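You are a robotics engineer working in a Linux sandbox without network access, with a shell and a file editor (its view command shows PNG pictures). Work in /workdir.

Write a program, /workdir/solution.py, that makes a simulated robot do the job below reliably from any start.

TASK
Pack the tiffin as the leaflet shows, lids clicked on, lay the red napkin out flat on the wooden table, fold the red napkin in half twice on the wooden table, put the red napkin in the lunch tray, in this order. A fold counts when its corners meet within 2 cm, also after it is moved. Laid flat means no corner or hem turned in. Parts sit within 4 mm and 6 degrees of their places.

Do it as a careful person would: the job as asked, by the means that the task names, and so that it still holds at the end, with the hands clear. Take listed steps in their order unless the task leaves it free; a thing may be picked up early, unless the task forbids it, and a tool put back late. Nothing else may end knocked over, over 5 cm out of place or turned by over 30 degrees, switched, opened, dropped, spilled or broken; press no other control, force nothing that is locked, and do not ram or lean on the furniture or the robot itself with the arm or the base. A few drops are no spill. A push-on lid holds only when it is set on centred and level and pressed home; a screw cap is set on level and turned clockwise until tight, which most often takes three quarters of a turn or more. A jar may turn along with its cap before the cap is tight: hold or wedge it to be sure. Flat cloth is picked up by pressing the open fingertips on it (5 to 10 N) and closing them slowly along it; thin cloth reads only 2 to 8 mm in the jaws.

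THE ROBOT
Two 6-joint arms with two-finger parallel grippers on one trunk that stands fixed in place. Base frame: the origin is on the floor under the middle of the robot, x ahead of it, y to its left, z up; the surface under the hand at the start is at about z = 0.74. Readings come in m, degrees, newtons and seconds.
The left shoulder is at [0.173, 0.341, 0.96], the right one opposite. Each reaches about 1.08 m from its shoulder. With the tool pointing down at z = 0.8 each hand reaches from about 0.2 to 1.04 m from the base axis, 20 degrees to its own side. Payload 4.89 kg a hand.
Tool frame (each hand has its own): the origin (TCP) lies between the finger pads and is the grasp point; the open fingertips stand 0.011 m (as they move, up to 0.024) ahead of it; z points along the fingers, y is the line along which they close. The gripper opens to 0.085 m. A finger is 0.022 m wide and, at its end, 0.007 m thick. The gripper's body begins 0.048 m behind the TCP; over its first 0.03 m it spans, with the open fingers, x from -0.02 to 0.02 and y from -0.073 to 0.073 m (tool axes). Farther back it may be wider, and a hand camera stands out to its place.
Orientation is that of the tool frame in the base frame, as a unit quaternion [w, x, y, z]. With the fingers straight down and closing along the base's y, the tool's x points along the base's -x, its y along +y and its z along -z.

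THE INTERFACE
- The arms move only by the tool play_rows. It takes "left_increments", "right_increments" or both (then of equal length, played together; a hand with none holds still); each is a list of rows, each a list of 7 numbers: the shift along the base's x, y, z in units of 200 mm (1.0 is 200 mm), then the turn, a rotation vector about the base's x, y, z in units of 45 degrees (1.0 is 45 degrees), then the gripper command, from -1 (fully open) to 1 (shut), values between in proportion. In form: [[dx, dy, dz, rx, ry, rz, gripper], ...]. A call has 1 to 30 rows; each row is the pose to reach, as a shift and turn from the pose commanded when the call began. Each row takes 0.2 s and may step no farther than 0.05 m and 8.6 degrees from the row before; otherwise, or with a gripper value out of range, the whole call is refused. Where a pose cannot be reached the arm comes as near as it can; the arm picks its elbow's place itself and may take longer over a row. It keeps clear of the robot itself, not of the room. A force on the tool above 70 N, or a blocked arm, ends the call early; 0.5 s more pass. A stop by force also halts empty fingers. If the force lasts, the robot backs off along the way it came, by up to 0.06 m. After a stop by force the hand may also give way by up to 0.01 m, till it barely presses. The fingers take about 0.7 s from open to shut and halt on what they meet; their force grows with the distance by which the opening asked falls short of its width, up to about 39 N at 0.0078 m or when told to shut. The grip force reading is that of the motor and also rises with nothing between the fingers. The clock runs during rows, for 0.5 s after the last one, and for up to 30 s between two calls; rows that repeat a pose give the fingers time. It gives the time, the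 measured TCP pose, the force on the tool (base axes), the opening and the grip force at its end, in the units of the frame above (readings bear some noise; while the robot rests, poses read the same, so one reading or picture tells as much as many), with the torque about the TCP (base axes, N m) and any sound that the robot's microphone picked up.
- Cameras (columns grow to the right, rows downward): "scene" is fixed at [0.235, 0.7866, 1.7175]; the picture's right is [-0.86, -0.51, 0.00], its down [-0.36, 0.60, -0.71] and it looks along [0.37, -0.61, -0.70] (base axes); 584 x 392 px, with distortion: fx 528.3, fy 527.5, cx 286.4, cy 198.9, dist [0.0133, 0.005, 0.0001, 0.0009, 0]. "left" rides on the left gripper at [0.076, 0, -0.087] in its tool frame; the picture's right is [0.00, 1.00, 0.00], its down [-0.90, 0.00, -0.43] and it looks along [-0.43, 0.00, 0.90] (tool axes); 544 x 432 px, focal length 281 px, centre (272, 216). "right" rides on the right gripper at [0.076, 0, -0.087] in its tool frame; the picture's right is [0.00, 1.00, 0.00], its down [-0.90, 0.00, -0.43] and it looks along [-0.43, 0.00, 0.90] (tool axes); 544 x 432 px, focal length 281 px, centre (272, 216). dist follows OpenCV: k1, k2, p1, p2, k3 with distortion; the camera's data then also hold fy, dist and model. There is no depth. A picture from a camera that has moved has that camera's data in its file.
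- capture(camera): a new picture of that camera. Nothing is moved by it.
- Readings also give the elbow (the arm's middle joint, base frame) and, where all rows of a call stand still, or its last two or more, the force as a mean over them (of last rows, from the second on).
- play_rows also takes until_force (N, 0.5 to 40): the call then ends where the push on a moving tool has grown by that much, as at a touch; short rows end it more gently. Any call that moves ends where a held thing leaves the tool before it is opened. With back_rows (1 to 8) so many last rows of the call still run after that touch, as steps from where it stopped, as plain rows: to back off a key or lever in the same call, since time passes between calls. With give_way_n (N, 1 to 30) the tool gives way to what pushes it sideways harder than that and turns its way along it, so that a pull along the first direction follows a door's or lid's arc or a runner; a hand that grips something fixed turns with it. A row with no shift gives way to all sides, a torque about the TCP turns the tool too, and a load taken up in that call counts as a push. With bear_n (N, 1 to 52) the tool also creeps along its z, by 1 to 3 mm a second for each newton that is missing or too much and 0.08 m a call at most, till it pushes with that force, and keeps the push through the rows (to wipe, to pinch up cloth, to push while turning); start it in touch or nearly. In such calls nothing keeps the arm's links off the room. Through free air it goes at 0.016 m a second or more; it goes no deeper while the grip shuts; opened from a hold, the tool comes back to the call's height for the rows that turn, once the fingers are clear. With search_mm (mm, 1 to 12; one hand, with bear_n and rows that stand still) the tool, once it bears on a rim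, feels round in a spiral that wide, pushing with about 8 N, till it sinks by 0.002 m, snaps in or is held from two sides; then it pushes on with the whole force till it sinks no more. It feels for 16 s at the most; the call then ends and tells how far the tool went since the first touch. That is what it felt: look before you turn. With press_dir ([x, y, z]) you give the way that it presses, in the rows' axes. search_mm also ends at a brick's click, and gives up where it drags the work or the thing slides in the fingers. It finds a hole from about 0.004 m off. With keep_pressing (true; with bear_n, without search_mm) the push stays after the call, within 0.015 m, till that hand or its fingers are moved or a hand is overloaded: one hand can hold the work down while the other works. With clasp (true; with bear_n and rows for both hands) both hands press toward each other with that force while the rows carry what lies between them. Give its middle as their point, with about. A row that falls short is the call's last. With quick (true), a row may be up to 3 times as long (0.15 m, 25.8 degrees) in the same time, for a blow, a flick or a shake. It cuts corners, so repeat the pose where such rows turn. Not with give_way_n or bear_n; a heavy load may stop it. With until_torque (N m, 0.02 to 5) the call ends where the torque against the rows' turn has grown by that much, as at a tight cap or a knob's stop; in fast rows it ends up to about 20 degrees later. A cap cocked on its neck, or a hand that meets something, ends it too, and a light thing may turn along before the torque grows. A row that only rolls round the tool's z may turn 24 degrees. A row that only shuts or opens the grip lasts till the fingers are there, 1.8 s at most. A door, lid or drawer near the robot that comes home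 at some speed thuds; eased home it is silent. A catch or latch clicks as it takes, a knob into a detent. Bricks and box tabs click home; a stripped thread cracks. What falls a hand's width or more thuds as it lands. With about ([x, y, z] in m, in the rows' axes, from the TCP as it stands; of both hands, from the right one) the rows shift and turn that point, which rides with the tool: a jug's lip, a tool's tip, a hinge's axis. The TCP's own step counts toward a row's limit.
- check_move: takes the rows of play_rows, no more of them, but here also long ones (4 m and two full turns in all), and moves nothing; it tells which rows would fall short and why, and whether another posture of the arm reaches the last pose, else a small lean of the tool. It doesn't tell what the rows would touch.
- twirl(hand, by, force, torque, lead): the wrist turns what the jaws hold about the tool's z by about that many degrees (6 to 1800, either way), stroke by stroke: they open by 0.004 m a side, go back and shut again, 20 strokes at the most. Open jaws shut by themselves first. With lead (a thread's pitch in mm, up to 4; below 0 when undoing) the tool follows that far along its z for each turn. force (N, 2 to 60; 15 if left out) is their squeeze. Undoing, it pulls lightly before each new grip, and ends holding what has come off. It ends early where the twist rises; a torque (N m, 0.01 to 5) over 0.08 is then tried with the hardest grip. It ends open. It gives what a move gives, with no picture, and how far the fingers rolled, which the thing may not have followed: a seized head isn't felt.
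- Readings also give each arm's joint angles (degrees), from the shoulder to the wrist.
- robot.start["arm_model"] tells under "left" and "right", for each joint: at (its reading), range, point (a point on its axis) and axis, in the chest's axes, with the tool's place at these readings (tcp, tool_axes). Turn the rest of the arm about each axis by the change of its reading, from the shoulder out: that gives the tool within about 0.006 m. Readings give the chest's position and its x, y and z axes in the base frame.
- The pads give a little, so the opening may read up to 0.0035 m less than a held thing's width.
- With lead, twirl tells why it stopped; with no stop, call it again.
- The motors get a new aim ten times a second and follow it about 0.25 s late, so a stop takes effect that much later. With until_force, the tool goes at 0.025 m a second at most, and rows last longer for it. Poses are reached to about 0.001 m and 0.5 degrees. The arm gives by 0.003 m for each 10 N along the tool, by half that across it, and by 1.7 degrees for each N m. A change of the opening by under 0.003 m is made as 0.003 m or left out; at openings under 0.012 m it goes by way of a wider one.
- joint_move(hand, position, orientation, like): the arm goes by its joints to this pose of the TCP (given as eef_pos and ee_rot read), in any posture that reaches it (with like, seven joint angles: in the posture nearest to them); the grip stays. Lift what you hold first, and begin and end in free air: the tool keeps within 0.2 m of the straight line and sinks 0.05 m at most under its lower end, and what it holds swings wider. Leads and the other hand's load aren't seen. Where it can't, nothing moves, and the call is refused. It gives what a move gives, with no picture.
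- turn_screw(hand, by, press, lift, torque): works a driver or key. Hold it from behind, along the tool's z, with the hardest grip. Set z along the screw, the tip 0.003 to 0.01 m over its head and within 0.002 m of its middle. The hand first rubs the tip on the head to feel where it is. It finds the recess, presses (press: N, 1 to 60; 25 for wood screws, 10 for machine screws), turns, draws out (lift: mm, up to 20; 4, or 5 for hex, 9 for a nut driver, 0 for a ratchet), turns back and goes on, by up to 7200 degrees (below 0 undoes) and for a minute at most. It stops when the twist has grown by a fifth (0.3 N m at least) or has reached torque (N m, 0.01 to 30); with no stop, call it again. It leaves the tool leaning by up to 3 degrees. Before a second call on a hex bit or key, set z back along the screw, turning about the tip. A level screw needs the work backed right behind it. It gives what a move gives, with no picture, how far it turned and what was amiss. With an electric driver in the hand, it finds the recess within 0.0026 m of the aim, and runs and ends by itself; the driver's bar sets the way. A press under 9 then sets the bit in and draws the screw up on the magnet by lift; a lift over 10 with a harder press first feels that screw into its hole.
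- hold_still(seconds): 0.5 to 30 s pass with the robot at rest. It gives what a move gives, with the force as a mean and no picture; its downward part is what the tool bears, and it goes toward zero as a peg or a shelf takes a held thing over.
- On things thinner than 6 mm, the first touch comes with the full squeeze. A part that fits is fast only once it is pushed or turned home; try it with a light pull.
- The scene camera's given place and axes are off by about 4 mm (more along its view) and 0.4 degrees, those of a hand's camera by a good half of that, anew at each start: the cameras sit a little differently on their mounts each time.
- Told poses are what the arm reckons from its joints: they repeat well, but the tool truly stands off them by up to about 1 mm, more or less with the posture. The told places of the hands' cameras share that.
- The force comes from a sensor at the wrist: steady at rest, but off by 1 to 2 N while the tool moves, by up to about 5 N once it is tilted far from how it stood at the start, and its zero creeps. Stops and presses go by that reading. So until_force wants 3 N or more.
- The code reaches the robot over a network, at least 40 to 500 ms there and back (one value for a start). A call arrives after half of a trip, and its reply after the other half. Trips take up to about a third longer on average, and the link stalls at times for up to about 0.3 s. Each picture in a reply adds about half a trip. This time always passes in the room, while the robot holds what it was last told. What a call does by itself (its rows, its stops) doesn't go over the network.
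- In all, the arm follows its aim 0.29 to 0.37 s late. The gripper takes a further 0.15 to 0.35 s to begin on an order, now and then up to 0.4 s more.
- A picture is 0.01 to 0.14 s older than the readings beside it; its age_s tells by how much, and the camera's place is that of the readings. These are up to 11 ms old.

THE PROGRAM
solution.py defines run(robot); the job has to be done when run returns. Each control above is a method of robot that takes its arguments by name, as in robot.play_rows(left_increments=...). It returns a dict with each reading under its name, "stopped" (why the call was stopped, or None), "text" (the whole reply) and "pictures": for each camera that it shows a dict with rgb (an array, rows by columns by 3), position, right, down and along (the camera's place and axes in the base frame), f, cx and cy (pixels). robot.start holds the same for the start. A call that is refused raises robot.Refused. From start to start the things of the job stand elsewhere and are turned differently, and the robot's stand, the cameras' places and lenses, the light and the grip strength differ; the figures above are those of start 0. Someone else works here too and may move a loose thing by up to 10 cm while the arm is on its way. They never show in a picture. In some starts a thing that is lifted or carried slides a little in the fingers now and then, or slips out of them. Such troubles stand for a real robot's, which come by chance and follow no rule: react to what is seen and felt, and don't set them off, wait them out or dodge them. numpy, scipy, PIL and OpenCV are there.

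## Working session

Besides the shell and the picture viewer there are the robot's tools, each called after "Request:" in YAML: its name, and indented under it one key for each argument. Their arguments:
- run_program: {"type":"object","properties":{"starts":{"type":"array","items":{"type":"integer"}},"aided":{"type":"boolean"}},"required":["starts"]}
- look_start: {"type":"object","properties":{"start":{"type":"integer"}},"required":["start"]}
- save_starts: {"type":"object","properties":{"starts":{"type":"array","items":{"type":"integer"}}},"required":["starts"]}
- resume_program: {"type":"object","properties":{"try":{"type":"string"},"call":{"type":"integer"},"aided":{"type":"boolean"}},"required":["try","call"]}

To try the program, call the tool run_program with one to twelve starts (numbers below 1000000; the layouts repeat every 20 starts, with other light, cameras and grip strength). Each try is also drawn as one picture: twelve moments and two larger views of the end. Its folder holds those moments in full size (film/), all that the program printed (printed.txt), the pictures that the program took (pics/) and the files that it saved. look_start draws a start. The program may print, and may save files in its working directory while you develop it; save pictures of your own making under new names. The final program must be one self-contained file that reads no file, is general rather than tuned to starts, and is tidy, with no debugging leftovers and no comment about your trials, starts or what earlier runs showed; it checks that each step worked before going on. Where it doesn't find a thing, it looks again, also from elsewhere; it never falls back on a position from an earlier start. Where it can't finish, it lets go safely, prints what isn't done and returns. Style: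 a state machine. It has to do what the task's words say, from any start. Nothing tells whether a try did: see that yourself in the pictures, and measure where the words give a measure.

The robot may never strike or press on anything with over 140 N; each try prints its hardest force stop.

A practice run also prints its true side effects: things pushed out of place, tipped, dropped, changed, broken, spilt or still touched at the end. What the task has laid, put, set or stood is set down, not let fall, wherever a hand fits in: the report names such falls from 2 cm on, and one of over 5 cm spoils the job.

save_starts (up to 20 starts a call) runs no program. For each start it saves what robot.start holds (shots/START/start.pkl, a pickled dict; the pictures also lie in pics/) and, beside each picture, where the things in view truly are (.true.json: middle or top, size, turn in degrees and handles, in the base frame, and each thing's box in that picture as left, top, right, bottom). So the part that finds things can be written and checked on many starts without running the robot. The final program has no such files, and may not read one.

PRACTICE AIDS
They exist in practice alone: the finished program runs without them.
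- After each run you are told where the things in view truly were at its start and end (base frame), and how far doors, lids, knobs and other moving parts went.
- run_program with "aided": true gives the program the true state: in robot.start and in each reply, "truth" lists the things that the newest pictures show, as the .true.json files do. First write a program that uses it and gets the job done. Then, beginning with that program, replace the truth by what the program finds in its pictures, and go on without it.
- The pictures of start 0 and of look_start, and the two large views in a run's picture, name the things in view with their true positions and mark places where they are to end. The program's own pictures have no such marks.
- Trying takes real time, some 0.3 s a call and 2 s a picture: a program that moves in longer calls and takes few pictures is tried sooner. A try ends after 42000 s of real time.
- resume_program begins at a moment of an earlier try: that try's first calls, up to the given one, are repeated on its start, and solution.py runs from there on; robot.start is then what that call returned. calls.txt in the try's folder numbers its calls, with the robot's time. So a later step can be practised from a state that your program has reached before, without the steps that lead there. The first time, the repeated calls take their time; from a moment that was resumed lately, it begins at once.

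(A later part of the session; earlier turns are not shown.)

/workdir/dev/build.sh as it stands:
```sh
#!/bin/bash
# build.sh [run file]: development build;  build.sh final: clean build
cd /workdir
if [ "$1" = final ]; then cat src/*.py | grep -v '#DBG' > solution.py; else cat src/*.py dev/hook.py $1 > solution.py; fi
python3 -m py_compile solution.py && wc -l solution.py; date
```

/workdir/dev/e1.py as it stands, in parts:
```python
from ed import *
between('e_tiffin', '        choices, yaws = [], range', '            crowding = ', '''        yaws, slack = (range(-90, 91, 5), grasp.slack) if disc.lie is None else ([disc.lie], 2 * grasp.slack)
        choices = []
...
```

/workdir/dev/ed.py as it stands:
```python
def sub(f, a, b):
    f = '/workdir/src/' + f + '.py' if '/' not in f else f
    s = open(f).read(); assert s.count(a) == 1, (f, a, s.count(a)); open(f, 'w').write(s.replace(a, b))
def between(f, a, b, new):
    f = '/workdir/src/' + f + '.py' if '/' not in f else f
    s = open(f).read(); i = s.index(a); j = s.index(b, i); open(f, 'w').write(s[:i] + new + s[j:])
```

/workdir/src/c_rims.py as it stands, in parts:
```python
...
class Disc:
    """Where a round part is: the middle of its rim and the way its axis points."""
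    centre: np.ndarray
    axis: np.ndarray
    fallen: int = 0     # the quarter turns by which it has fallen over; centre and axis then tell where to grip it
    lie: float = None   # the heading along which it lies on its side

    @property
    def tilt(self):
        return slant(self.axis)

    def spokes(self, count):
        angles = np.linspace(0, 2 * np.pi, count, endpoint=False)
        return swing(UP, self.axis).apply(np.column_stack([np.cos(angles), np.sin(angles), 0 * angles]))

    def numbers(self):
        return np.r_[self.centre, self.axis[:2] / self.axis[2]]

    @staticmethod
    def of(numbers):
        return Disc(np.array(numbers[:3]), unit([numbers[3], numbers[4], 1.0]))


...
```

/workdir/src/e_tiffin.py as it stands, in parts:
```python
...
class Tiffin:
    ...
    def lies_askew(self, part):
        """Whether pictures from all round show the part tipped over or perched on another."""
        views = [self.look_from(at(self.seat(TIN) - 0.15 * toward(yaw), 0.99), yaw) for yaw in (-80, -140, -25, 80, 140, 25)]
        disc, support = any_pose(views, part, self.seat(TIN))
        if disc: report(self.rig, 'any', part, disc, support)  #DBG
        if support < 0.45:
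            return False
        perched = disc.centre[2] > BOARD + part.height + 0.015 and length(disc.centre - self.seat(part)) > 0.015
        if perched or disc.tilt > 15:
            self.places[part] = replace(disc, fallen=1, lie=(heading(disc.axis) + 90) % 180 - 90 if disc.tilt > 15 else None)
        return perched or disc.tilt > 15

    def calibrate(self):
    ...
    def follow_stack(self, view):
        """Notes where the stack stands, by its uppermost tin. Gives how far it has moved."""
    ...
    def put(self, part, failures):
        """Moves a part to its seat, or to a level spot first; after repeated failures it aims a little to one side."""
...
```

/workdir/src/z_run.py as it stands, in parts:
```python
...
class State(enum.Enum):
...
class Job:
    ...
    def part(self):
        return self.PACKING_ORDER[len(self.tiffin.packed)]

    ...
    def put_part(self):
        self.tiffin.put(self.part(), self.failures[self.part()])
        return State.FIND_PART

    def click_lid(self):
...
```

```bash
cd /workdir && grep -v "^  pic" runs/092_start239/log.txt | cut -c1-190 | sed -n 1,110p
```

```text
 STATE LOOK_ROUND 3 200.7 call 0
      t=203.5 l p=[0.5503, 0.317, 0.9904] e=[0.3 0.3 0.4] F=[0.0, 0.2, 0.3] g=0.0853/0.0    
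      t=206.2 l p=[0.6907, 0.2653, 0.9903] e=[-0.2 -0.1  0.3] F=[-0.2, 0.4, 0.0] g=0.0853/0.1    
      t=210.1 l p=[0.4396, 0.2329, 0.9897] e=[-0.5  0.5 -0.3] F=[0.1, -0.2, 0.2] g=0.0853/0.0    
      t=213.8 l p=[0.5501, 0.0211, 0.9899] e=[ 0.1 -0.2 -0.1] F=[-0.2, 0.1, -0.3] g=0.0853/0.1    
      t=216.5 l p=[0.6914, 0.0725, 0.9903] e=[ 0.5 -0.1  0.3] F=[-0.3, -0.2, 0.3] g=0.0853/0.1    
      t=220.3 l p=[0.4395, 0.1061, 0.9897] e=[-0.6  0.5 -0.3] F=[-0.1, 0.2, 0.6] g=0.0853/0.1    
  any cutlet tin [643.1 236.8 801.4] tilt 90.4 share 0.66 ERR [-0.   1.1  1.6] truetilt 90
 STATE PUT_PART 3 220.3 call 12
      t=226.3 l p=[0.6807, 0.2847, 0.8928] e=[0.1 0.6 0.7] F=[0.0, -0.3, 1.3] g=0.022/0.1    
      t=227.5 l p=[0.6811, 0.2849, 0.8519] e=[0.5 0.8 0.5] F=[-0.3, -0.3, 1.3] g=0.022/0.1    
      t=230.6 l p=[0.6902, 0.2558, 0.808] e=[0.  0.6 0.1] F=[0.3, -0.2, 1.6] g=0.022/0.1 {'until_force': 4.0}   
      t=233.0 l p=[0.6901, 0.2558, 0.8081] e=[-0.1  0.6  0.2] F=[0.0, -0.1, 1.9] g=0.0048/36.1    
      t=234.4 l p=[0.6902, 0.2557, 0.8635] e=[0.  0.5 0.2] F=[0.0, -1.0, -1.1] g=0.0048/35.8    
      t=237.1 l p=[0.6934, 0.2479, 0.8637] e=[0.7 0.3 0.4] F=[-0.5, 0.1, -3.0] g=0.0048/36.0    
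      t=239.6 l p=[0.546, 0.2949, 0.8636] e=[0.3 1.2 0.3] F=[0.2, 0.0, -3.5] g=0.0048/36.0    
      t=242.7 l p=[0.5449, 0.296, 0.8247] e=[ 0.5 -1.6 31.2] F=[-0.2, 0.2, -2.8] g=0.0048/36.2 {'until_force': 4.0}   row 12 (left hand): the force on the tool changed by as much as was aske
      t=244.9 l p=[0.545, 0.296, 0.8248] e=[0.1 0.  0.1] F=[-0.2, 0.4, -0.6] g=0.0181/0.1    
      t=246.9 l p=[0.5489, 0.2852, 0.8661] e=[ 0.1  0.1 -0.1] F=[-0.3, 0.3, -1.0] g=0.0181/0.1    
 PEEK left ([0.505, 0.263, 0.793], 31) gap 0.0181 pic 7 call 23 [6.8, 18.0, 0.0, 112.2, 123.2, 103.9, -63.8]
 STATE FIND_PART 3 246.9 call 23
      t=249.1 l p=[0.5063, 0.2543, 0.8779] e=[ 0.  -0.5 -0.1] F=[-0.2, 0.4, 0.2] g=0.0853/0.1    
      t=255.1 l p=[0.5236, 0.2934, 0.8775] e=[-0.6  0.1 -0.5] F=[-0.4, -0.3, 0.9] g=0.0853/0.0    
      t=259.1 l p=[0.4558, 0.2829, 1.0204] e=[-0.2 -0.1  0.4] F=[-0.2, 0.1, 0.3] g=0.0853/0.0    
      t=269.5 l p=[0.5866, 0.141, 0.9164] e=[ 0.3  0.2 -0.6] F=[-0.7, 0.4, 0.0] g=0.0853/0.1    
      t=273.0 l p=[0.52, 0.2709, 1.0995] e=[ 0.   0.9 -0.5] F=[-0.5, 0.1, 0.1] g=0.0853/0.0    
      t=284.9 l p=[0.55, 0.4003, 1.0496] e=[ 0.   0.3 -0.4] F=[-0.4, -0.3, 0.2] g=0.0853/0.1    
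      t=296.2 l p=[0.5095, 0.249, 0.9029] e=[-0.4  0.1 -0.3] F=[-0.3, 0.6, 0.2] g=0.0853/0.1    
      t=300.7 l p=[0.528, 0.2879, 0.9029] e=[ 0.2  0.6 -0.3] F=[0.0, 0.0, -0.1] g=0.0853/0.1    
      t=304.6 l p=[0.5499, 0.1401, 1.0495] e=[-0.1  0.1 -0.5] F=[-0.2, 0.1, -0.3] g=0.0853/0.1    
      t=315.4 l p=[0.7197, 0.36, 1.0196] e=[-0.3  0.  -0.4] F=[-0.4, -0.2, 0.1] g=0.0853/0.1    
      t=323.9 l p=[0.7202, 0.1813, 1.0198] e=[ 0.2  1.3 -0.2] F=[-0.7, 0.1, 0.2] g=0.0853/0.1    
      t=335.4 l p=[0.4205, 0.3, 1.0199] e=[ 0.5  0.  -0.1] F=[-0.5, 0.3, 0.2] g=0.0853/0.0    
      t=347.0 l p=[0.6, -0.0192, 1.0796] e=[ 0.   0.8 -0.4] F=[-0.6, 0.4, 0.6] g=0.0853/0.0    
      t=361.8 l p=[0.6001, 0.5495, 1.0794] e=[ 0.1 -0.5 -0.6] F=[-0.2, 0.2, 0.5] g=0.0853/0.0    
      t=374.4 l p=[0.5122, 0.2453, 0.8806] e=[-0.2 -0.4 -0.2] F=[0.0, 0.5, 0.3] g=0.0853/0.0    
      t=379.8 l p=[0.5306, 0.2834, 0.8808] e=[ 0.3 -0.7 -0. ] F=[-0.3, 0.0, 0.4] g=0.0853/0.0    
While looking at a part: the cutlet tin is not to be seen
      t=384.5 l p=[0.5305, 0.2825, 0.9306] e=[-0.1 -0.9 -0.2] F=[-0.6, -0.1, -0.3] g=0.0853/0.0    
 STATE LOOK_ROUND 3 384.5 call 56
      t=387.7 l p=[0.5502, 0.3163, 0.9899] e=[ 0.2 -0.4 -0.1] F=[0.0, -0.5, 0.0] g=0.0853/0.0    
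      t=390.6 l p=[0.6909, 0.2655, 0.9894] e=[-0.   0.1 -0.6] F=[-0.8, 0.4, 0.1] g=0.0853/0.0    
      t=394.5 l p=[0.4405, 0.2318, 0.9896] e=[ 0.4 -0.6 -0.4] F=[-0.3, 0.5, 0.2] g=0.0853/0.0    
      t=399.1 l p=[0.5502, 0.0215, 0.9892] e=[ 0.2  0.2 -0.8] F=[-0.4, 0.2, 0.1] g=0.0853/0.1    
      t=401.8 l p=[0.6913, 0.073, 0.9897] e=[ 0.4  0.4 -0.3] F=[0.0, 0.1, -0.2] g=0.0853/0.1    
      t=405.7 l p=[0.4394, 0.1065, 0.9895] e=[-0.7  0.9 -0.5] F=[0.0, 0.6, 0.2] g=0.0853/0.1    
  any cutlet tin [501.8 277.  813.5] tilt 31.0 share 0.88 ERR [ 0.2  1.6 -0.9] truetilt 31
 STATE PUT_PART 3 405.7 call 68
      t=411.5 l p=[0.445, 0.2928, 0.8797] e=[0.  0.1 0.1] F=[0.1, -0.7, 1.4] g=0.0224/0.1    
      t=412.5 l p=[0.4448, 0.2929, 0.8638] e=[-0.2  0.2 -0.3] F=[0.4, -0.4, 1.4] g=0.0224/0.0    
      t=415.5 l p=[0.4521, 0.2671, 0.8188] e=[-0.2  0.7  0.2] F=[0.1, -0.5, 1.4] g=0.0224/0.1 {'until_force': 4.0}   
      t=418.0 l p=[0.4522, 0.2669, 0.819] e=[-0.1  0.5  0.4] F=[0.9, -1.0, 2.2] g=0.0041/35.4    
      t=419.4 l p=[0.452, 0.2667, 0.8647] e=[-0.3  0.3  0.2] F=[0.2, -0.4, -0.6] g=0.0041/35.5    
      t=421.0 l p=[0.4536, 0.2637, 0.8643] e=[ 0.4  0.4 -0.2] F=[0.2, 0.2, -2.1] g=0.0036/35.4    
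      t=422.1 l p=[0.4472, 0.2692, 0.8642] e=[-0.2 -0.1 -0.3] F=[0.0, 0.0, -1.6] g=0.0036/35.1    
      t=426.1 l p=[0.447, 0.2697, 0.8095] e=[-0.4  0.4 17. ] F=[-0.2, 0.4, -1.9] g=0.0036/35.4 {'until_force': 4.0}   row 17 (left hand): the force on the tool changed by as much as was aske
      t=428.3 l p=[0.4471, 0.2697, 0.8098] e=[0.1 0.  0.3] F=[-0.4, 0.3, 0.3] g=0.0176/0.2    
      t=430.4 l p=[0.4478, 0.2701, 0.8529] e=[0.4 0.2 0.1] F=[-0.2, 0.0, 0.0] g=0.0176/0.1    
 PEEK left ([0.495, 0.283, 0.773], 0) gap 0.0176 pic 30 call 79 [2.2, 4.0, 0.0, 133.5, 137.1, 89.7, -72.3]
 STATE FIND_PART 3 430.4 call 79
      t=432.8 l p=[0.5247, 0.2729, 0.878] e=[0.5 0.2 0. ] F=[-0.7, 0.5, 0.2] g=0.0853/0.1    
      t=436.5 l p=[0.5063, 0.3108, 0.8777] e=[ 0.  -0.4 -0.3] F=[0.0, 0.0, 0.1] g=0.0853/0.0    
  measure cutlet tin [494.6 282.7 797.9] tilt 0.4 share 0.80 ERR [-0.2 -0.2 -0.1] truetilt 0
 STATE PUT_PART 3 436.5 call 83
      t=440.2 l p=[0.4948, 0.232, 0.8567] e=[ 0.2 -0.2 -0.3] F=[-0.3, 0.4, 0.6] g=0.0224/0.1    
      t=443.2 l p=[0.4952, 0.2324, 0.8038] e=[ 0.6  0.2 -0.2] F=[-0.3, 0.0, 0.7] g=0.0224/0.1 {'until_force': 4.0}   
  follow [-0.3 -0.5  0.1] cutlet tin [494.3 282.2 798.1] tilt 0.2 share 0.81 ERR [-0.6 -0.7  0.1] truetilt 0
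      t=445.5 l p=[0.4951, 0.2323, 0.8039] e=[ 0.5  0.1 -0.1] F=[-1.2, -0.5, 0.9] g=0.0041/35.2    
      t=447.2 l p=[0.4948, 0.2322, 0.8633] e=[ 0.2 -0.  -0.7] F=[0.0, 0.4, -2.1] g=0.0041/35.5    
      t=449.0 l p=[0.5775, 0.223, 0.8635] e=[ 0.4 -0.5 -0.5] F=[-0.7, 0.1, -1.8] g=0.0041/35.8    
  hold [ 1.3 -0.5 -2.6] cutlet tin [578.3 273.  854.9] tilt 0.2 share 0.88 ERR [ 0.2  0.1 -0.1] truetilt 1
  follow [-3.2  3.4 -0. ] bottom tin [572.8 172.4 794. ] tilt 0.1 share 0.23 ERR [22.8  2.5 -0. ] truetilt 0
      t=451.2 l p=[0.5511, 0.2234, 0.8662] e=[ 0.5 -0.2 -0.4] F=[-0.1, 0.2, -1.9] g=0.0041/35.4    
  hold [ 1.9 -0.5 -1. ] cutlet tin [552.5 273.4 856.7] tilt 1.1 share 0.73 ERR [ 0.6 -0.  -1.3] truetilt 1
  follow [ 0.4  0.4 -0.3] bottom tin [549.8 169.5 793.7] tilt 0.1 share 0.65 ERR [-0.1 -0.4 -0.3] truetilt 0
      t=453.6 l p=[0.5505, 0.1183, 0.867] e=[ 0.4 -0.3 -0.5] F=[0.0, 0.0, -2.0] g=0.0041/35.6    
      t=456.0 l p=[0.5505, 0.1185, 0.8496] e=[ 0.4 -0.1 11.1] F=[-0.2, 0.7, -2.4] g=0.0041/35.5 {'until_force': 4.0}   row 9 (left hand): the force on the tool changed by as much as was aske
   short 3.1 True
      t=473.8 l p=[0.5495, 0.1197, 0.8448] e=[-1.   1.2 -4.8] F=[2.1, -3.7, 4.7] g=0.0036/35.3 {'bear_n': 6, 'search_mm': 2}   
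SEARCHED cutlet tin [-0.6  1.1 -1.7]
      t=476.6 l p=[0.5494, 0.1199, 0.8448] e=[-0.1  0.2  0. ] F=[-0.1, -0.2, 0.3] g=0.0176/0.1    
      t=478.7 l p=[0.5491, 0.1211, 0.8857] e=[-0.1  1.3 -2.1] F=[-0.5, 0.4, -0.2] g=0.0176/0.0    
 STATE FIND_PART 3 478.7 call 97
      t=480.8 l p=[0.5773, 0.159, 0.917] e=[-0.4  0.1  0. ] F=[-0.2, -0.1, 0.2] g=0.0853/0.1    
      t=484.4 l p=[0.5598, 0.1974, 0.917] e=[0.1 0.1 0. ] F=[0.1, 0.2, 0.0] g=0.0853/0.0    
  measure cutlet tin [549.7 170.2 837.1] tilt 0.3 share 0.76 ERR [-0.3  0.3  0.1] truetilt 0
 STATE FIND_PART 4 484.4 call 101
      t=488.5 l p=[0.7141, 0.2992, 0.8821] e=[0.1 0.2 0. ] F=[-0.3, 0.5, -0.2] g=0.0853/0.0    
      t=492.2 l p=[0.7139, 0.2991, 0.8822] e=[-0.1  0.1  0.1] F=[-0.6, 0.1, 0.6] g=0.0853/0.0    
  measure tiffin lid [713.9 299.4 756.5] tilt 0.1 share 0.93 ERR [-0.1  0.4  0.5] truetilt 0
 STATE PUT_PART 4 492.2 call 105
      t=495.5 l p=[0.7136, 0.2995, 0.8766] e=[-0.3  0.1 -0.5] F=[-0.5, 0.1, 0.3] g=0.0496/0.2    
      t=496.7 l p=[0.7139, 0.2995, 0.8412] e=[-0.   0.1  0.1] F=[-0.3, -0.1, 0.7] g=0.0496/0.0    
      t=499.7 l p=[0.7142, 0.2991, 0.7909] e=[ 0.3 -0.3 -0.2] F=[0.3, 0.2, 0.5] g=0.0496/0.0 {'until_force': 4.0}   
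  follow [ 0.3 -0.4 -0.2] tiffin lid [714.2 299.  756.3] tilt 0.2 share 0.98 ERR [0.2 0.  0.3] truetilt 0
      t=502.2 l p=[0.7141, 0.2991, 0.791] e=[ 0.2 -0.3 -0.1] F=[-0.1, 0.4, 0.6] g=0.026/38.1    
      t=504.1 l p=[0.7134, 0.2994, 0.89] e=[-0.5 -0.  -0.1] F=[-0.3, 0.1, -1.1] g=0.026/38.0    
      t=506.7 l p=[0.55, 0.2753, 0.8895] e=[ 0.2  0.1 -0.6] F=[-0.1, 0.1, -0.8] g=0.026/37.9    
  hold [-0.  -0.  -0.2] tiffin lid [549.6 275.4 854.8] tilt 0.3 share 0.95 ERR [-0.4  0.4 -0.2] truetilt 0
  follow [-0.5  0.5 -0.5] cutlet tin [549.2 170.6 836.5] tilt 0.3 share 0.51 ERR [-0.9  0.7 -0.5] truetilt 0
      t=509.0 l p=[0.5496, 0.1702, 0.8901] e=[-0.4  0.  -0.2] F=[-0.1, 0.7, -0.3] g=0.026/38.3    
      t=511.3 l p=[0.5499, 0.1705, 0.8744] e=[-0.1  0.3  8.2] F=[-0.4, 0.1, 0.9] g=0.026/38.1 {'until_force': 4.0}   row 8 (left hand): the force on the tool changed by as much as was asked;
   short 0.2 True
      t=513.8 l p=[0.5498, 0.1705, 0.8743] e=[-0.1  0.  -0.1] F=[-0.6, 0.2, 0.5] g=0.0448/0.1    
      t=515.6 l p=[0.5498, 0.1705, 0.9141] e=[-0.1  0.1 -0.2] F=[-0.5, 0.5, 0.1] g=0.0448/0.0    
 STATE FIND_PART 4 515.6 call 117
      t=517.0 l p=[0.5773, 0.1594, 0.9196] e=[-0.6 -0.5  0.1] F=[-0.2, 0.5, 0.2] g=0.0848/0.0    
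      t=520.4 l p=[0.5597, 0.1979, 0.9197] e=[-0.2 -0.5  0.2] F=[-0.3, 0.1, 0.0] g=0.0848/0.0    
  measure tiffin lid [549.6 170.8 839.6] tilt 0.3 share 1.00 ERR [-0.4  0.7  0.6] truetilt 0
 STATE CLICK_LID 4 520.4 call 121
```

```bash
cd /workdir/dev && python3 - <<'E'
from ed import *
sub('e_tiffin', """        if support < 0.45:
            return False
        perched =""", """        if support < 0.45:
            return False
        for view in views:
            with contextlib.suppress(Trouble):
                self.follow_stack(view)
                break
        perched =""")
sub('z_run', """        self.tiffin.put(self.part(), self.failures[self.part()])
        return State.FIND_PART
""", """        was_askew = self.tiffin.places[self.part()].fallen
        self.tiffin.put(self.part(), self.failures[self.part()])
        return State.LOOK_ROUND if was_askew else State.FIND_PART
""")
sub('c_rims', "    fallen: int = 0     # the quarter turns by which it has fallen over; centre and axis then tell where to grip it\n    lie: float = None   # the heading along which it lies on its side",
 "    fallen: int = 0     # 1 if it lies askew or on its side, 2 if upside down; the pose then tells where to grip it\n    lie: float = None   # the heading along which it has tipped")
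E
cd /workdir && dev/build.sh dev/fall.py
```

```text
2039 solution.py
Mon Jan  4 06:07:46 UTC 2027
```

Request:
run_program:
  starts: [1,3,5,7,9,11,13,15,4,8,6,10]
  aided: true

```text
start 1: the program ran to its end; ended at 287 s after 150 calls; force stops 0; side effects: none; picture: runs/093_start1/film.png
truly, at the start (base frame, m): bottom tiffin tin middle [0.576, 0.119, 0.771], turned -90.0 degrees; mini mayo tub middle [0.446, 0.218, 0.762], turned -34.0 degrees; cooling ring middle [0.581, 0.251, 0.758], turned -90.0 degrees; cutlet tin middle [0.714, 0.119, 0.773], turned -90.0 degrees; white tub lid middle [0.471, 0.113, 0.755], turned 20.0 degrees; tiffin lid middle [0.714, 0.249, 0.765], turned -90.0 degrees; red napkin middle [0.634, -0.143, 0.754], its own corners [[0.801, -0.059, 0.741], [0.794, -0.238, 0.744], [0.469, -0.228, 0.741], [0.473, -0.063, 0.742]], 40% lying open; wooden table top [0.793, -0.145, 0.74], turned -90.0 degrees; lunch tray top [0.591, -0.473, 0.744], turned -90.0 degrees; tiffin board middle [0.606, 0.183, 0.744], turned -90.0 degrees; lunch tray middle [0.591, -0.473, 0.749], turned -90.0 degrees; tiffin leaflet middle [0.981, -0.025, 0.873], turned -90.0 degrees
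truly, at the end (base frame, m): bottom tiffin tin middle [0.577, 0.119, 0.771], turned -90.0 degrees; mini mayo tub middle [0.577, 0.119, 0.766], turned -34.0 degrees; cooling ring middle [0.577, 0.119, 0.762], turned -90.0 degrees; cutlet tin middle [0.516, 0.212, 0.8], turned 15.0 degrees; white tub lid middle [0.577, 0.119, 0.779], turned 20.0 degrees; tiffin lid middle [0.714, 0.249, 0.765], turned -90.0 degrees; red napkin middle [0.634, -0.143, 0.754], its own corners [[0.801, -0.059, 0.741], [0.794, -0.238, 0.744], [0.469, -0.228, 0.741], [0.473, -0.063, 0.742]], 40% lying open; wooden table top [0.793, -0.145, 0.74], turned -90.0 degrees; lunch tray top [0.591, -0.473, 0.744], turned -90.0 degrees; lunch tray middle [0.591, -0.473, 0.749], turned -90.0 degrees
While putting a part in the tiffin: the cutlet tin slipped out of the fingers
While seeing whether a part has tipped: a hand cannot get to where it should
While standing the bottom tin level: a hand cannot get to where it should
While seeing whether a part has tipped: a hand cannot get to where it should
While standing the bottom tin level: a hand cannot get to where it should
While seeing whether a part has tipped: a hand cannot get to where it should
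While standing the bottom tin level: a hand cannot get to where it should
While seeing whether a part has tipped: a hand cannot get to where it should
While standing the bottom tin level: a hand cannot get to where it should
STOPPED LOOK_ROUND

start 3: the program ran to its end; ended at 255 s after 165 calls; force stops 0; side effects: none; picture: runs/093_start3/film.png
truly, at the start (base frame, m): bottom tiffin tin middle [0.576, 0.169, 0.771], turned -90.0 degrees; mini mayo tub middle [0.46, 0.103, 0.76], turned 32.0 degrees; cooling ring middle [0.581, 0.301, 0.758], turned -90.0 degrees; cutlet tin middle [0.714, 0.169, 0.773], turned -90.0 degrees; white tub lid middle [0.443, 0.223, 0.755], turned 40.0 degrees; tiffin lid middle [0.714, 0.299, 0.765], turned -90.0 degrees; red napkin middle [0.634, -0.093, 0.754], its own corners [[0.801, -0.009, 0.741], [0.794, -0.189, 0.744], [0.469, -0.178, 0.741], [0.473, -0.013, 0.742]], 40% lying open; wooden table top [0.792, -0.095, 0.74], turned -90.0 degrees; lunch tray top [0.591, -0.423, 0.744], turned -90.0 degrees; tiffin board middle [0.606, 0.233, 0.744], turned -90.0 degrees; lunch tray middle [0.591, -0.423, 0.749], turned -90.0 degrees; tiffin leaflet middle [0.981, 0.025, 0.873], turned -90.0 degrees
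truly, at the end (base frame, m): bottom tiffin tin middle [0.576, 0.169, 0.771], turned -90.0 degrees; cooling ring middle [0.576, 0.169, 0.762], turned -90.0 degrees; cutlet tin middle [0.538, 0.277, 0.773], turned 55.0 degrees; white tub lid middle [0.576, 0.17, 0.779], turned 40.0 degrees; tiffin lid middle [0.714, 0.299, 0.765], turned -90.0 degrees; red napkin middle [0.634, -0.093, 0.754], its own corners [[0.801, -0.009, 0.741], [0.794, -0.189, 0.744], [0.469, -0.178, 0.741], [0.473, -0.013, 0.742]], 40% lying open; wooden table top [0.792, -0.095, 0.74], turned -90.0 degrees; lunch tray top [0.591, -0.423, 0.744], turned -90.0 degrees; lunch tray middle [0.591, -0.423, 0.749], turned -90.0 degrees
While putting a part in the tiffin: the cutlet tin slipped out of the fingers
While seeing whether a part has tipped: a hand cannot get to where it should
While standing the bottom tin level: a hand cannot get to where it should
While seeing whether a part has tipped: a hand cannot get to where it should
While standing the bottom tin level: a hand cannot get to where it should
While seeing whether a part has tipped: a hand cannot get to where it should
While standing the bottom tin level: a hand cannot get to where it should
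While seeing whether a part has tipped: a hand cannot get to where it should
While standing the bottom tin level: a hand cannot get to where it should
STOPPED LOOK_ROUND

start 5: the program ran to its end; ended at 282 s after 168 calls; force stops 0; side effects: none; picture: runs/093_start5/film.png
truly, at the start (base frame, m): bottom tiffin tin middle [0.726, 0.277, 0.771], turned -90.0 degrees; mini mayo tub middle [0.581, 0.424, 0.759], turned 161.0 degrees; cooling ring middle [0.731, 0.409, 0.758], turned -90.0 degrees; cutlet tin middle [0.864, 0.277, 0.773], turned -90.0 degrees; white tub lid middle [0.592, 0.307, 0.755], turned -14.0 degrees; tiffin lid middle [0.864, 0.407, 0.765], turned -90.0 degrees; red napkin middle [0.784, 0.007, 0.754], its own corners [[0.951, 0.091, 0.741], [0.944, -0.089, 0.744], [0.619, -0.078, 0.741], [0.623, 0.087, 0.742]], 40% lying open; wooden table top [0.942, 0.005, 0.74], turned -90.0 degrees; lunch tray top [0.741, -0.323, 0.744], turned -90.0 degrees; lunch tray middle [0.741, -0.323, 0.749], turned -90.0 degrees; tiffin board middle [0.756, 0.341, 0.744], turned -90.0 degrees
truly, at the end (base frame, m): bottom tiffin tin middle [0.726, 0.277, 0.771], turned -90.0 degrees; mini mayo tub middle [0.726, 0.277, 0.766], turned 162.0 degrees; cooling ring middle [0.724, 0.277, 0.762], turned -90.0 degrees; cutlet tin middle [0.649, 0.366, 0.8], turned -46.0 degrees; white tub lid middle [0.726, 0.277, 0.779], turned -13.0 degrees; tiffin lid middle [0.864, 0.407, 0.765], turned -90.0 degrees; red napkin middle [0.784, 0.007, 0.754], its own corners [[0.951, 0.091, 0.741], [0.944, -0.089, 0.744], [0.619, -0.078, 0.741], [0.623, 0.087, 0.742]], 40% lying open; wooden table top [0.942, 0.005, 0.74], turned -90.0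 degrees; lunch tray top [0.741, -0.323, 0.744], turned -90.0 degrees; lunch tray middle [0.741, -0.323, 0.749], turned -90.0 degrees
While putting a part in the tiffin: the cutlet tin slipped out of the fingers
While seeing whether a part has tipped: a hand cannot get to where it should
While standing the bottom tin level: a hand cannot get to where it should
While seeing whether a part has tipped: a hand cannot get to where it should
While standing the bottom tin level: a hand cannot get to where it should
While seeing whether a part has tipped: a hand cannot get to where it should
While standing the bottom tin level: a hand cannot get to where it should
While seeing whether a part has tipped: a hand cannot get to where it should
While standing the bottom tin level: a hand cannot get to where it should
STOPPED LOOK_ROUND

start 7: the program ran to its end; ended at 718 s after 284 calls; force stops 0; side effects: none; picture: runs/093_start7/film.png
truly, at the start (base frame, m): bottom tiffin tin middle [0.623, 0.177, 0.771], turned -90.0 degrees; mini mayo tub middle [0.519, 0.22, 0.762], turned -166.0 degrees; cooling ring middle [0.628, 0.309, 0.758], turned -90.0 degrees; cutlet tin middle [0.761, 0.177, 0.773], turned -90.0 degrees; white tub lid middle [0.524, 0.099, 0.751], turned 71.0 degrees; tiffin lid middle [0.761, 0.307, 0.765], turned -90.0 degrees; red napkin middle [0.684, -0.093, 0.754], its own corners [[0.851, -0.009, 0.741], [0.844, -0.188, 0.744], [0.519, -0.178, 0.741], [0.523, -0.013, 0.742]], 40% lying open; wooden table top [0.843, -0.095, 0.74], turned -90.0 degrees; lunch tray top [0.619, -0.427, 0.744], turned -92.0 degrees; tiffin board middle [0.653, 0.241, 0.744], turned -90.0 degrees; lunch tray middle [0.619, -0.427, 0.749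], turned -92.0 degrees
truly, at the end (base frame, m): bottom tiffin tin middle [0.623, 0.177, 0.771], turned -90.0 degrees; mini mayo tub middle [0.624, 0.175, 0.766], turned -166.0 degrees; cooling ring middle [0.624, 0.176, 0.762], turned -90.0 degrees; cutlet tin middle [0.557, 0.266, 0.8], turned 0.0 degrees; white tub lid middle [0.624, 0.175, 0.779], turned 71.0 degrees; tiffin lid middle [0.761, 0.307, 0.765], turned -90.0 degrees; red napkin middle [0.684, -0.093, 0.754], its own corners [[0.851, -0.009, 0.741], [0.844, -0.188, 0.744], [0.519, -0.178, 0.741], [0.523, -0.013, 0.742]], 40% lying open; wooden table top [0.843, -0.095, 0.74], turned -90.0 degrees; lunch tray top [0.619, -0.427, 0.744], turned -92.0 degrees; lunch tray middle [0.619, -0.427, 0.749], turned -92.0 degrees
While putting a part in the tiffin: the cutlet tin slipped out of the fingers
While looking at a part: the cutlet tin is not to be seen
While looking at a part: the cutlet tin is not to be seen
While looking at a part: the cutlet tin is not to be seen
While looking at a part: the cutlet tin is not to be seen
STOPPED LOOK_ROUND

start 9: the program ran to its end; ended at 265 s after 172 calls; force stops 0; side effects: none; picture: runs/093_start9/film.png
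truly, at the start (base frame, m): bottom tiffin tin middle [0.526, 0.319, 0.771], turned -90.0 degrees; mini mayo tub middle [0.425, 0.401, 0.762], turned -75.0 degrees; cooling ring middle [0.531, 0.451, 0.758], turned -90.0 degrees; cutlet tin middle [0.664, 0.319, 0.773], turned -90.0 degrees; white tub lid middle [0.389, 0.257, 0.751], turned -57.0 degrees; tiffin lid middle [0.664, 0.449, 0.765], turned -90.0 degrees; red napkin middle [0.584, 0.057, 0.754], its own corners [[0.751, 0.141, 0.741], [0.744, -0.039, 0.744], [0.419, -0.028, 0.741], [0.423, 0.137, 0.742]], 40% lying open; wooden table top [0.742, 0.055, 0.74], turned -90.0 degrees; lunch tray top [0.541, -0.273, 0.744], turned -90.0 degrees; tiffin board middle [0.556, 0.383, 0.744], turned -90.0 degrees; lunch tray middle [0.541, -0.273, 0.749], turned -90.0 degrees; tiffin leaflet middle [0.931, 0.175, 0.873], turned -90.0 degrees
truly, at the end (base frame, m): bottom tiffin tin middle [0.526, 0.319, 0.771], turned -90.0 degrees; mini mayo tub middle [0.527, 0.319, 0.766], turned -75.0 degrees; cooling ring middle [0.525, 0.319, 0.762], turned -90.0 degrees; cutlet tin middle [0.473, 0.414, 0.8], turned 50.0 degrees; white tub lid middle [0.527, 0.319, 0.779], turned -58.0 degrees; tiffin lid middle [0.664, 0.449, 0.765], turned -90.0 degrees; red napkin middle [0.584, 0.057, 0.754], its own corners [[0.751, 0.141, 0.741], [0.744, -0.039, 0.744], [0.419, -0.028, 0.741], [0.423, 0.137, 0.742]], 40% lying open; wooden table top [0.742, 0.055, 0.74], turned -90.0 degrees; lunch tray top [0.541, -0.273, 0.744], turned -90.0 degrees; lunch tray middle [0.541, -0.273, 0.749], turned -90.0 degrees
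While putting a part in the tiffin: the cutlet tin slipped out of the fingers
While seeing whether a part has tipped: a hand cannot get to where it should
While standing the bottom tin level: a hand cannot get to where it should
While seeing whether a part has tipped: a hand cannot get to where it should
While standing the bottom tin level: a hand cannot get to where it should
While seeing whether a part has tipped: a hand cannot get to where it should
While standing the bottom tin level: a hand cannot get to where it should
While seeing whether a part has tipped: a hand cannot get to where it should
While standing the bottom tin level: a hand cannot get to where it should
STOPPED LOOK_ROUND

start 11: the program ran to its end; ended at 739 s after 290 calls; force stops 0; side effects: tiffin high on the floor; picture: runs/093_start11/film.png
truly, at the start (base frame, m): bottom tiffin tin middle [0.577, 0.217, 0.771], turned -87.0 degrees; mini mayo tub middle [0.472, 0.372, 0.762], turned -89.0 degrees; cooling ring middle [0.575, 0.349, 0.758], turned -87.0 degrees; cutlet tin middle [0.715, 0.224, 0.773], turned -87.0 degrees; white tub lid middle [0.438, 0.252, 0.754], turned 176.0 degrees; tiffin lid middle [0.708, 0.354, 0.765], turned -87.0 degrees; red napkin middle [0.634, -0.043, 0.754], its own corners [[0.801, 0.041, 0.741], [0.794, -0.138, 0.744], [0.469, -0.128, 0.741], [0.473, 0.037, 0.742]], 40% lying open; wooden table top [0.793, -0.045, 0.74], turned -90.0 degrees; lunch tray top [0.591, -0.373, 0.744], turned -90.0 degrees; tiffin board middle [0.604, 0.282, 0.744], turned -87.0 degrees; lunch tray middle [0.591, -0.373, 0.749], turned -90.0 degrees; tiffin leaflet middle [0.981, 0.075, 0.873], turned -90.0 degrees
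truly, at the end (base frame, m): bottom tiffin tin middle [0.578, 0.216, 0.771], turned -87.0 degrees; mini mayo tub middle [0.579, 0.216, 0.766], turned -89.0 degrees; cooling ring middle [0.577, 0.217, 0.762], turned -86.0 degrees; cutlet tin middle [0.565, -0.918, 0.052], turned -118.0 degrees; white tub lid middle [0.579, 0.216, 0.779], turned 175.0 degrees; tiffin lid middle [0.708, 0.354, 0.765], turned -87.0 degrees; red napkin middle [0.634, -0.043, 0.754], its own corners [[0.801, 0.041, 0.741], [0.794, -0.138, 0.744], [0.469, -0.128, 0.741], [0.473, 0.037, 0.742]], 40% lying open; wooden table top [0.793, -0.045, 0.74], turned -90.0 degrees; lunch tray top [0.591, -0.373, 0.744], turned -90.0 degrees; lunch tray middle [0.591, -0.373, 0.749], turned -90.0 degrees
While putting a part in the tiffin: the cutlet tin slipped out of the fingers
While looking at a part: the cutlet tin is not to be seen
While looking at a part: the cutlet tin is not to be seen
While looking at a part: the cutlet tin is not to be seen
While looking at a part: the cutlet tin is not to be seen
STOPPED LOOK_ROUND

start 13: the program ran to its end; ended at 823 s after 285 calls; force stops 0; side effects: none; picture: runs/093_start13/film.png
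truly, at the start (base frame, m): bottom tiffin tin middle [0.576, 0.219, 0.771], turned -90.0 degrees; mini mayo tub middle [0.432, 0.317, 0.76], turned -93.0 degrees; cooling ring middle [0.581, 0.351, 0.758], turned -90.0 degrees; cutlet tin middle [0.714, 0.219, 0.773], turned -90.0 degrees; white tub lid middle [0.464, 0.175, 0.755], turned -19.0 degrees; tiffin lid middle [0.714, 0.349, 0.765], turned -90.0 degrees; red napkin middle [0.634, -0.043, 0.754], its own corners [[0.801, 0.041, 0.741], [0.794, -0.138, 0.744], [0.469, -0.128, 0.741], [0.473, 0.037, 0.742]], 40% lying open; wooden table top [0.793, -0.045, 0.74], turned -90.0 degrees; lunch tray top [0.577, -0.373, 0.744], turned -90.0 degrees; lunch tray middle [0.577, -0.373, 0.749], turned -90.0 degrees; tiffin board middle [0.606, 0.283, 0.744], turned -90.0 degrees; tiffin leaflet middle [0.981, 0.075, 0.873], turned -90.0 degrees
truly, at the end (base frame, m): bottom tiffin tin middle [0.576, 0.219, 0.771], turned -90.0 degrees; mini mayo tub middle [0.575, 0.217, 0.766], turned -74.0 degrees; cooling ring middle [0.577, 0.219, 0.762], turned -90.0 degrees; cutlet tin middle [0.5, 0.313, 0.8], turned -25.0 degrees; white tub lid middle [0.575, 0.217, 0.779], turned -18.0 degrees; tiffin lid middle [0.714, 0.349, 0.765], turned -90.0 degrees; red napkin middle [0.634, -0.043, 0.754], its own corners [[0.801, 0.041, 0.741], [0.794, -0.138, 0.744], [0.469, -0.128, 0.741], [0.473, 0.037, 0.742]], 40% lying open; lunch tray top [0.577, -0.373, 0.744], turned -90.0 degrees; lunch tray middle [0.577, -0.373, 0.749], turned -90.0 degrees
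SEARCHED tub lid [-1.3 -2.  -0.5]
While putting a part in the tiffin: the cutlet tin slipped out of the fingers
While looking at a part: the cutlet tin is not to be seen
While looking at a part: the cutlet tin is not to be seen
While looking at a part: the cutlet tin is not to be seen
While looking at a part: the cutlet tin is not to be seen
STOPPED LOOK_ROUND

start 15: the program ran to its end; ended at 769 s after 285 calls; force stops 0; side effects: none; picture: runs/093_start15/film.png
truly, at the start (base frame, m): bottom tiffin tin middle [0.576, 0.169, 0.771], turned -90.0 degrees; mini mayo tub middle [0.438, 0.098, 0.759], turned -68.0 degrees; cooling ring middle [0.581, 0.301, 0.758], turned -90.0 degrees; cutlet tin middle [0.714, 0.169, 0.773], turned -90.0 degrees; white tub lid middle [0.478, 0.334, 0.755], turned 176.0 degrees; tiffin lid middle [0.714, 0.299, 0.765], turned -90.0 degrees; red napkin middle [0.634, -0.093, 0.754], its own corners [[0.801, -0.009, 0.741], [0.794, -0.188, 0.744], [0.469, -0.178, 0.741], [0.473, -0.013, 0.742]], 40% lying open; wooden table top [0.793, -0.095, 0.74], turned -90.0 degrees; lunch tray top [0.591, -0.423, 0.744], turned -90.0 degrees; lunch tray middle [0.591, -0.423, 0.749], turned -90.0 degrees; tiffin board middle [0.606, 0.233, 0.744], turned -90.0 degrees
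truly, at the end (base frame, m): bottom tiffin tin middle [0.577, 0.169, 0.771], turned -90.0 degrees; mini mayo tub middle [0.576, 0.169, 0.766], turned -70.0 degrees; cooling ring middle [0.577, 0.169, 0.762], turned -90.0 degrees; cutlet tin middle [0.502, 0.267, 0.8], turned -40.0 degrees; white tub lid middle [0.576, 0.169, 0.779], turned 176.0 degrees; tiffin lid middle [0.714, 0.299, 0.765], turned -90.0 degrees; red napkin middle [0.634, -0.093, 0.754], its own corners [[0.801, -0.009, 0.741], [0.794, -0.188, 0.744], [0.469, -0.178, 0.741], [0.473, -0.013, 0.742]], 40% lying open; wooden table top [0.793, -0.095, 0.74], turned -90.0 degrees; lunch tray top [0.591, -0.423, 0.744], turned -90.0 degrees; lunch tray middle [0.591, -0.423, 0.749], turned -90.0 degrees
While putting a part in the tiffin: the cutlet tin slipped out of the fingers
While looking at a part: the cutlet tin is not to be seen
While looking at a part: the cutlet tin is not to be seen
While looking at a part: the cutlet tin is not to be seen
While looking at a part: the cutlet tin is not to be seen
STOPPED LOOK_ROUND

start 4: the program ran to its end; ended at 178 s after 90 calls; force stops 0; side effects: none; picture: runs/093_start4/film.png
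truly, at the start (base frame, m): bottom tiffin tin middle [0.724, 0.168, 0.771], turned -91.0 degrees; mini mayo tub middle [0.609, 0.326, 0.762], turned 130.0 degrees; cooling ring middle [0.732, 0.3, 0.758], turned -91.0 degrees; cutlet tin middle [0.862, 0.166, 0.773], turned -91.0 degrees; white tub lid middle [0.597, 0.097, 0.751], turned -172.0 degrees; tiffin lid middle [0.864, 0.296, 0.765], turned -91.0 degrees; red napkin middle [0.784, -0.093, 0.754], its own corners [[0.951, -0.009, 0.741], [0.944, -0.189, 0.744], [0.619, -0.178, 0.741], [0.623, -0.013, 0.742]], 40% lying open; wooden table top [0.942, -0.095, 0.74], turned -90.0 degrees; lunch tray top [0.741, -0.423, 0.744], turned -90.0 degrees; tiffin board middle [0.755, 0.232, 0.744], turned -91.0 degrees
truly, at the end (base frame, m): bottom tiffin tin middle [0.724, 0.168, 0.771], turned -91.0 degrees; mini mayo tub middle [0.609, 0.326, 0.762], turned 130.0 degrees; cooling ring middle [0.732, 0.3, 0.758], turned -91.0 degrees; cutlet tin middle [0.724, 0.168, 0.812], turned -67.0 degrees; white tub lid middle [0.597, 0.097, 0.751], turned -172.0 degrees; tiffin lid middle [0.864, 0.296, 0.765], turned -91.0 degrees; red napkin middle [0.784, -0.093, 0.754], its own corners [[0.951, -0.009, 0.741], [0.944, -0.189, 0.744], [0.619, -0.178, 0.741], [0.623, -0.013, 0.742]], 40% lying open; lunch tray top [0.741, -0.423, 0.744], turned -90.0 degrees; tiffin board middle [0.755, 0.232, 0.744], turned -91.0 degrees; lunch tray middle [0.741, -0.423, 0.749], turned -90.0 degrees; tiffin leaflet middle [1.131, 0.025, 0.873], turned -90.0 degrees
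While putting a part in the tiffin: the cutlet tin slipped out of the fingers
REACHED

start 8: the program ran to its end; ended at 172 s after 90 calls; force stops 0; side effects: none; picture: runs/093_start8/film.png
truly, at the start (base frame, m): bottom tiffin tin middle [0.626, 0.169, 0.771], turned -90.0 degrees; mini mayo tub middle [0.48, 0.306, 0.759], turned 49.0 degrees; cooling ring middle [0.631, 0.301, 0.758], turned -90.0 degrees; cutlet tin middle [0.764, 0.169, 0.773], turned -90.0 degrees; white tub lid middle [0.511, 0.09, 0.751], turned 173.0 degrees; tiffin lid middle [0.764, 0.299, 0.765], turned -90.0 degrees; red napkin middle [0.684, -0.093, 0.754], its own corners [[0.851, -0.009, 0.741], [0.844, -0.188, 0.744], [0.519, -0.178, 0.741], [0.523, -0.013, 0.742]], 40% lying open; wooden table top [0.843, -0.095, 0.74], turned -90.0 degrees; lunch tray top [0.641, -0.423, 0.744], turned -90.0 degrees; lunch tray middle [0.641, -0.423, 0.749], turned -90.0 degrees; tiffin board middle [0.656, 0.233, 0.744], turned -90.0 degrees
truly, at the end (base frame, m): bottom tiffin tin middle [0.626, 0.169, 0.771], turned -90.0 degrees; mini mayo tub middle [0.48, 0.306, 0.759], turned 49.0 degrees; cooling ring middle [0.631, 0.301, 0.758], turned -90.0 degrees; cutlet tin middle [0.625, 0.169, 0.812], turned -91.0 degrees; white tub lid middle [0.511, 0.09, 0.751], turned 173.0 degrees; tiffin lid middle [0.764, 0.299, 0.765], turned -90.0 degrees; red napkin middle [0.684, -0.093, 0.754], its own corners [[0.851, -0.009, 0.741], [0.844, -0.188, 0.744], [0.519, -0.178, 0.741], [0.523, -0.013, 0.742]], 40% lying open; lunch tray top [0.641, -0.423, 0.744], turned -90.0 degrees; tiffin board middle [0.656, 0.233, 0.744], turned -90.0 degrees; lunch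 tray middle [0.641, -0.423, 0.749], turned -90.0 degrees; tiffin leaflet middle [1.031, 0.025, 0.873], turned -90.0 degrees
While putting a part in the tiffin: the cutlet tin slipped out of the fingers
REACHED

start 6: the program ran to its end; ended at 260 s after 151 calls; force stops 0; side effects: none; picture: runs/093_start6/film.png
truly, at the start (base frame, m): bottom tiffin tin middle [0.626, 0.219, 0.771], turned -90.0 degrees; mini mayo tub middle [0.507, 0.302, 0.762], turned -4.0 degrees; cooling ring middle [0.631, 0.351, 0.758], turned -90.0 degrees; cutlet tin middle [0.764, 0.219, 0.773], turned -90.0 degrees; white tub lid middle [0.507, 0.149, 0.752], turned -59.0 degrees; tiffin lid middle [0.764, 0.349, 0.765], turned -90.0 degrees; red napkin middle [0.684, -0.043, 0.754], its own corners [[0.851, 0.041, 0.741], [0.844, -0.139, 0.744], [0.519, -0.128, 0.741], [0.523, 0.037, 0.742]], 40% lying open; wooden table top [0.842, -0.045, 0.74], turned -90.0 degrees; lunch tray top [0.641, -0.373, 0.744], turned -90.0 degrees; tiffin board middle [0.656, 0.283, 0.744], turned -90.0 degrees; lunch tray middle [0.641, -0.373, 0.749], turned -90.0 degrees; tiffin leaflet middle [1.031, 0.075, 0.873], turned -90.0 degrees
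truly, at the end (base frame, m): bottom tiffin tin middle [0.625, 0.218, 0.771], turned -91.0 degrees; mini mayo tub middle [0.507, 0.302, 0.762], turned -4.0 degrees; cooling ring middle [0.631, 0.351, 0.758], turned -90.0 degrees; cutlet tin middle [0.625, 0.217, 0.812], turned -77.0 degrees; white tub lid middle [0.507, 0.149, 0.752], turned -59.0 degrees; tiffin lid middle [0.625, 0.217, 0.847], turned -76.0 degrees; red napkin middle [0.684, -0.043, 0.754], its own corners [[0.851, 0.041, 0.741], [0.844, -0.139, 0.744], [0.519, -0.128, 0.741], [0.523, 0.037, 0.742]], 40% lying open; lunch tray top [0.641, -0.373, 0.744], turned -90.0 degrees; tiffin board middle [0.656, 0.283, 0.744], turned -90.0 degrees; lunch tray middle [0.641, -0.373, 0.749], turned -90.0 degrees; tiffin leaflet middle [1.031, 0.075, 0.873], turned -90.0 degrees
While putting a part in the tiffin: the cutlet tin has slipped
While putting a part in the tiffin: the tiffin lid slipped out of the fingers
REACHED

start 10: the program ran to its end; ended at 328 s after 152 calls; force stops 0; side effects: none; picture: runs/093_start10/film.png
truly, at the start (base frame, m): bottom tiffin tin middle [0.607, 0.177, 0.768], turned 86.0 degrees; mini mayo tub middle [0.529, 0.447, 0.76], turned 50.0 degrees; cooling ring middle [0.679, 0.405, 0.758], turned -89.0 degrees; cutlet tin middle [0.813, 0.274, 0.773], turned -89.0 degrees; white tub lid middle [0.575, 0.286, 0.755], turned -89.0 degrees; tiffin lid middle [0.812, 0.404, 0.765], turned -89.0 degrees; red napkin middle [0.734, 0.007, 0.754], its own corners [[0.901, 0.091, 0.741], [0.894, -0.089, 0.744], [0.569, -0.078, 0.741], [0.573, 0.087, 0.742]], 40% lying open; wooden table top [0.892, 0.005, 0.74], turned -90.0 degrees; lunch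 tray top [0.691, -0.323, 0.744], turned -90.0 degrees; tiffin board middle [0.705, 0.337, 0.744], turned -89.0 degrees; lunch tray middle [0.691, -0.323, 0.749], turned -90.0 degrees
truly, at the end (base frame, m): bottom tiffin tin middle [0.68, 0.274, 0.771], turned 87.0 degrees; mini mayo tub middle [0.529, 0.447, 0.76], turned 50.0 degrees; cooling ring middle [0.679, 0.405, 0.758], turned -89.0 degrees; white tub lid middle [0.575, 0.286, 0.755], turned -89.0 degrees; tiffin lid middle [0.681, 0.273, 0.847], turned -93.0 degrees; red napkin middle [0.734, 0.007, 0.754], its own corners [[0.901, 0.091, 0.741], [0.894, -0.089, 0.744], [0.569, -0.078, 0.741], [0.573, 0.087, 0.742]], 40% lying open; lunch tray top [0.691, -0.323, 0.744], turned -90.0 degrees; tiffin board middle [0.705, 0.337, 0.744], turned -89.0 degrees; lunch tray middle [0.691, -0.323, 0.749], turned -90.0 degrees; tiffin leaflet middle [1.081, 0.125, 0.873], turned -90.0 degrees
While putting a part in the tiffin: the tiffin lid slipped out of the fingers
While putting a part in the tiffin: the tiffin lid slipped out of the fingers
REACHED
```

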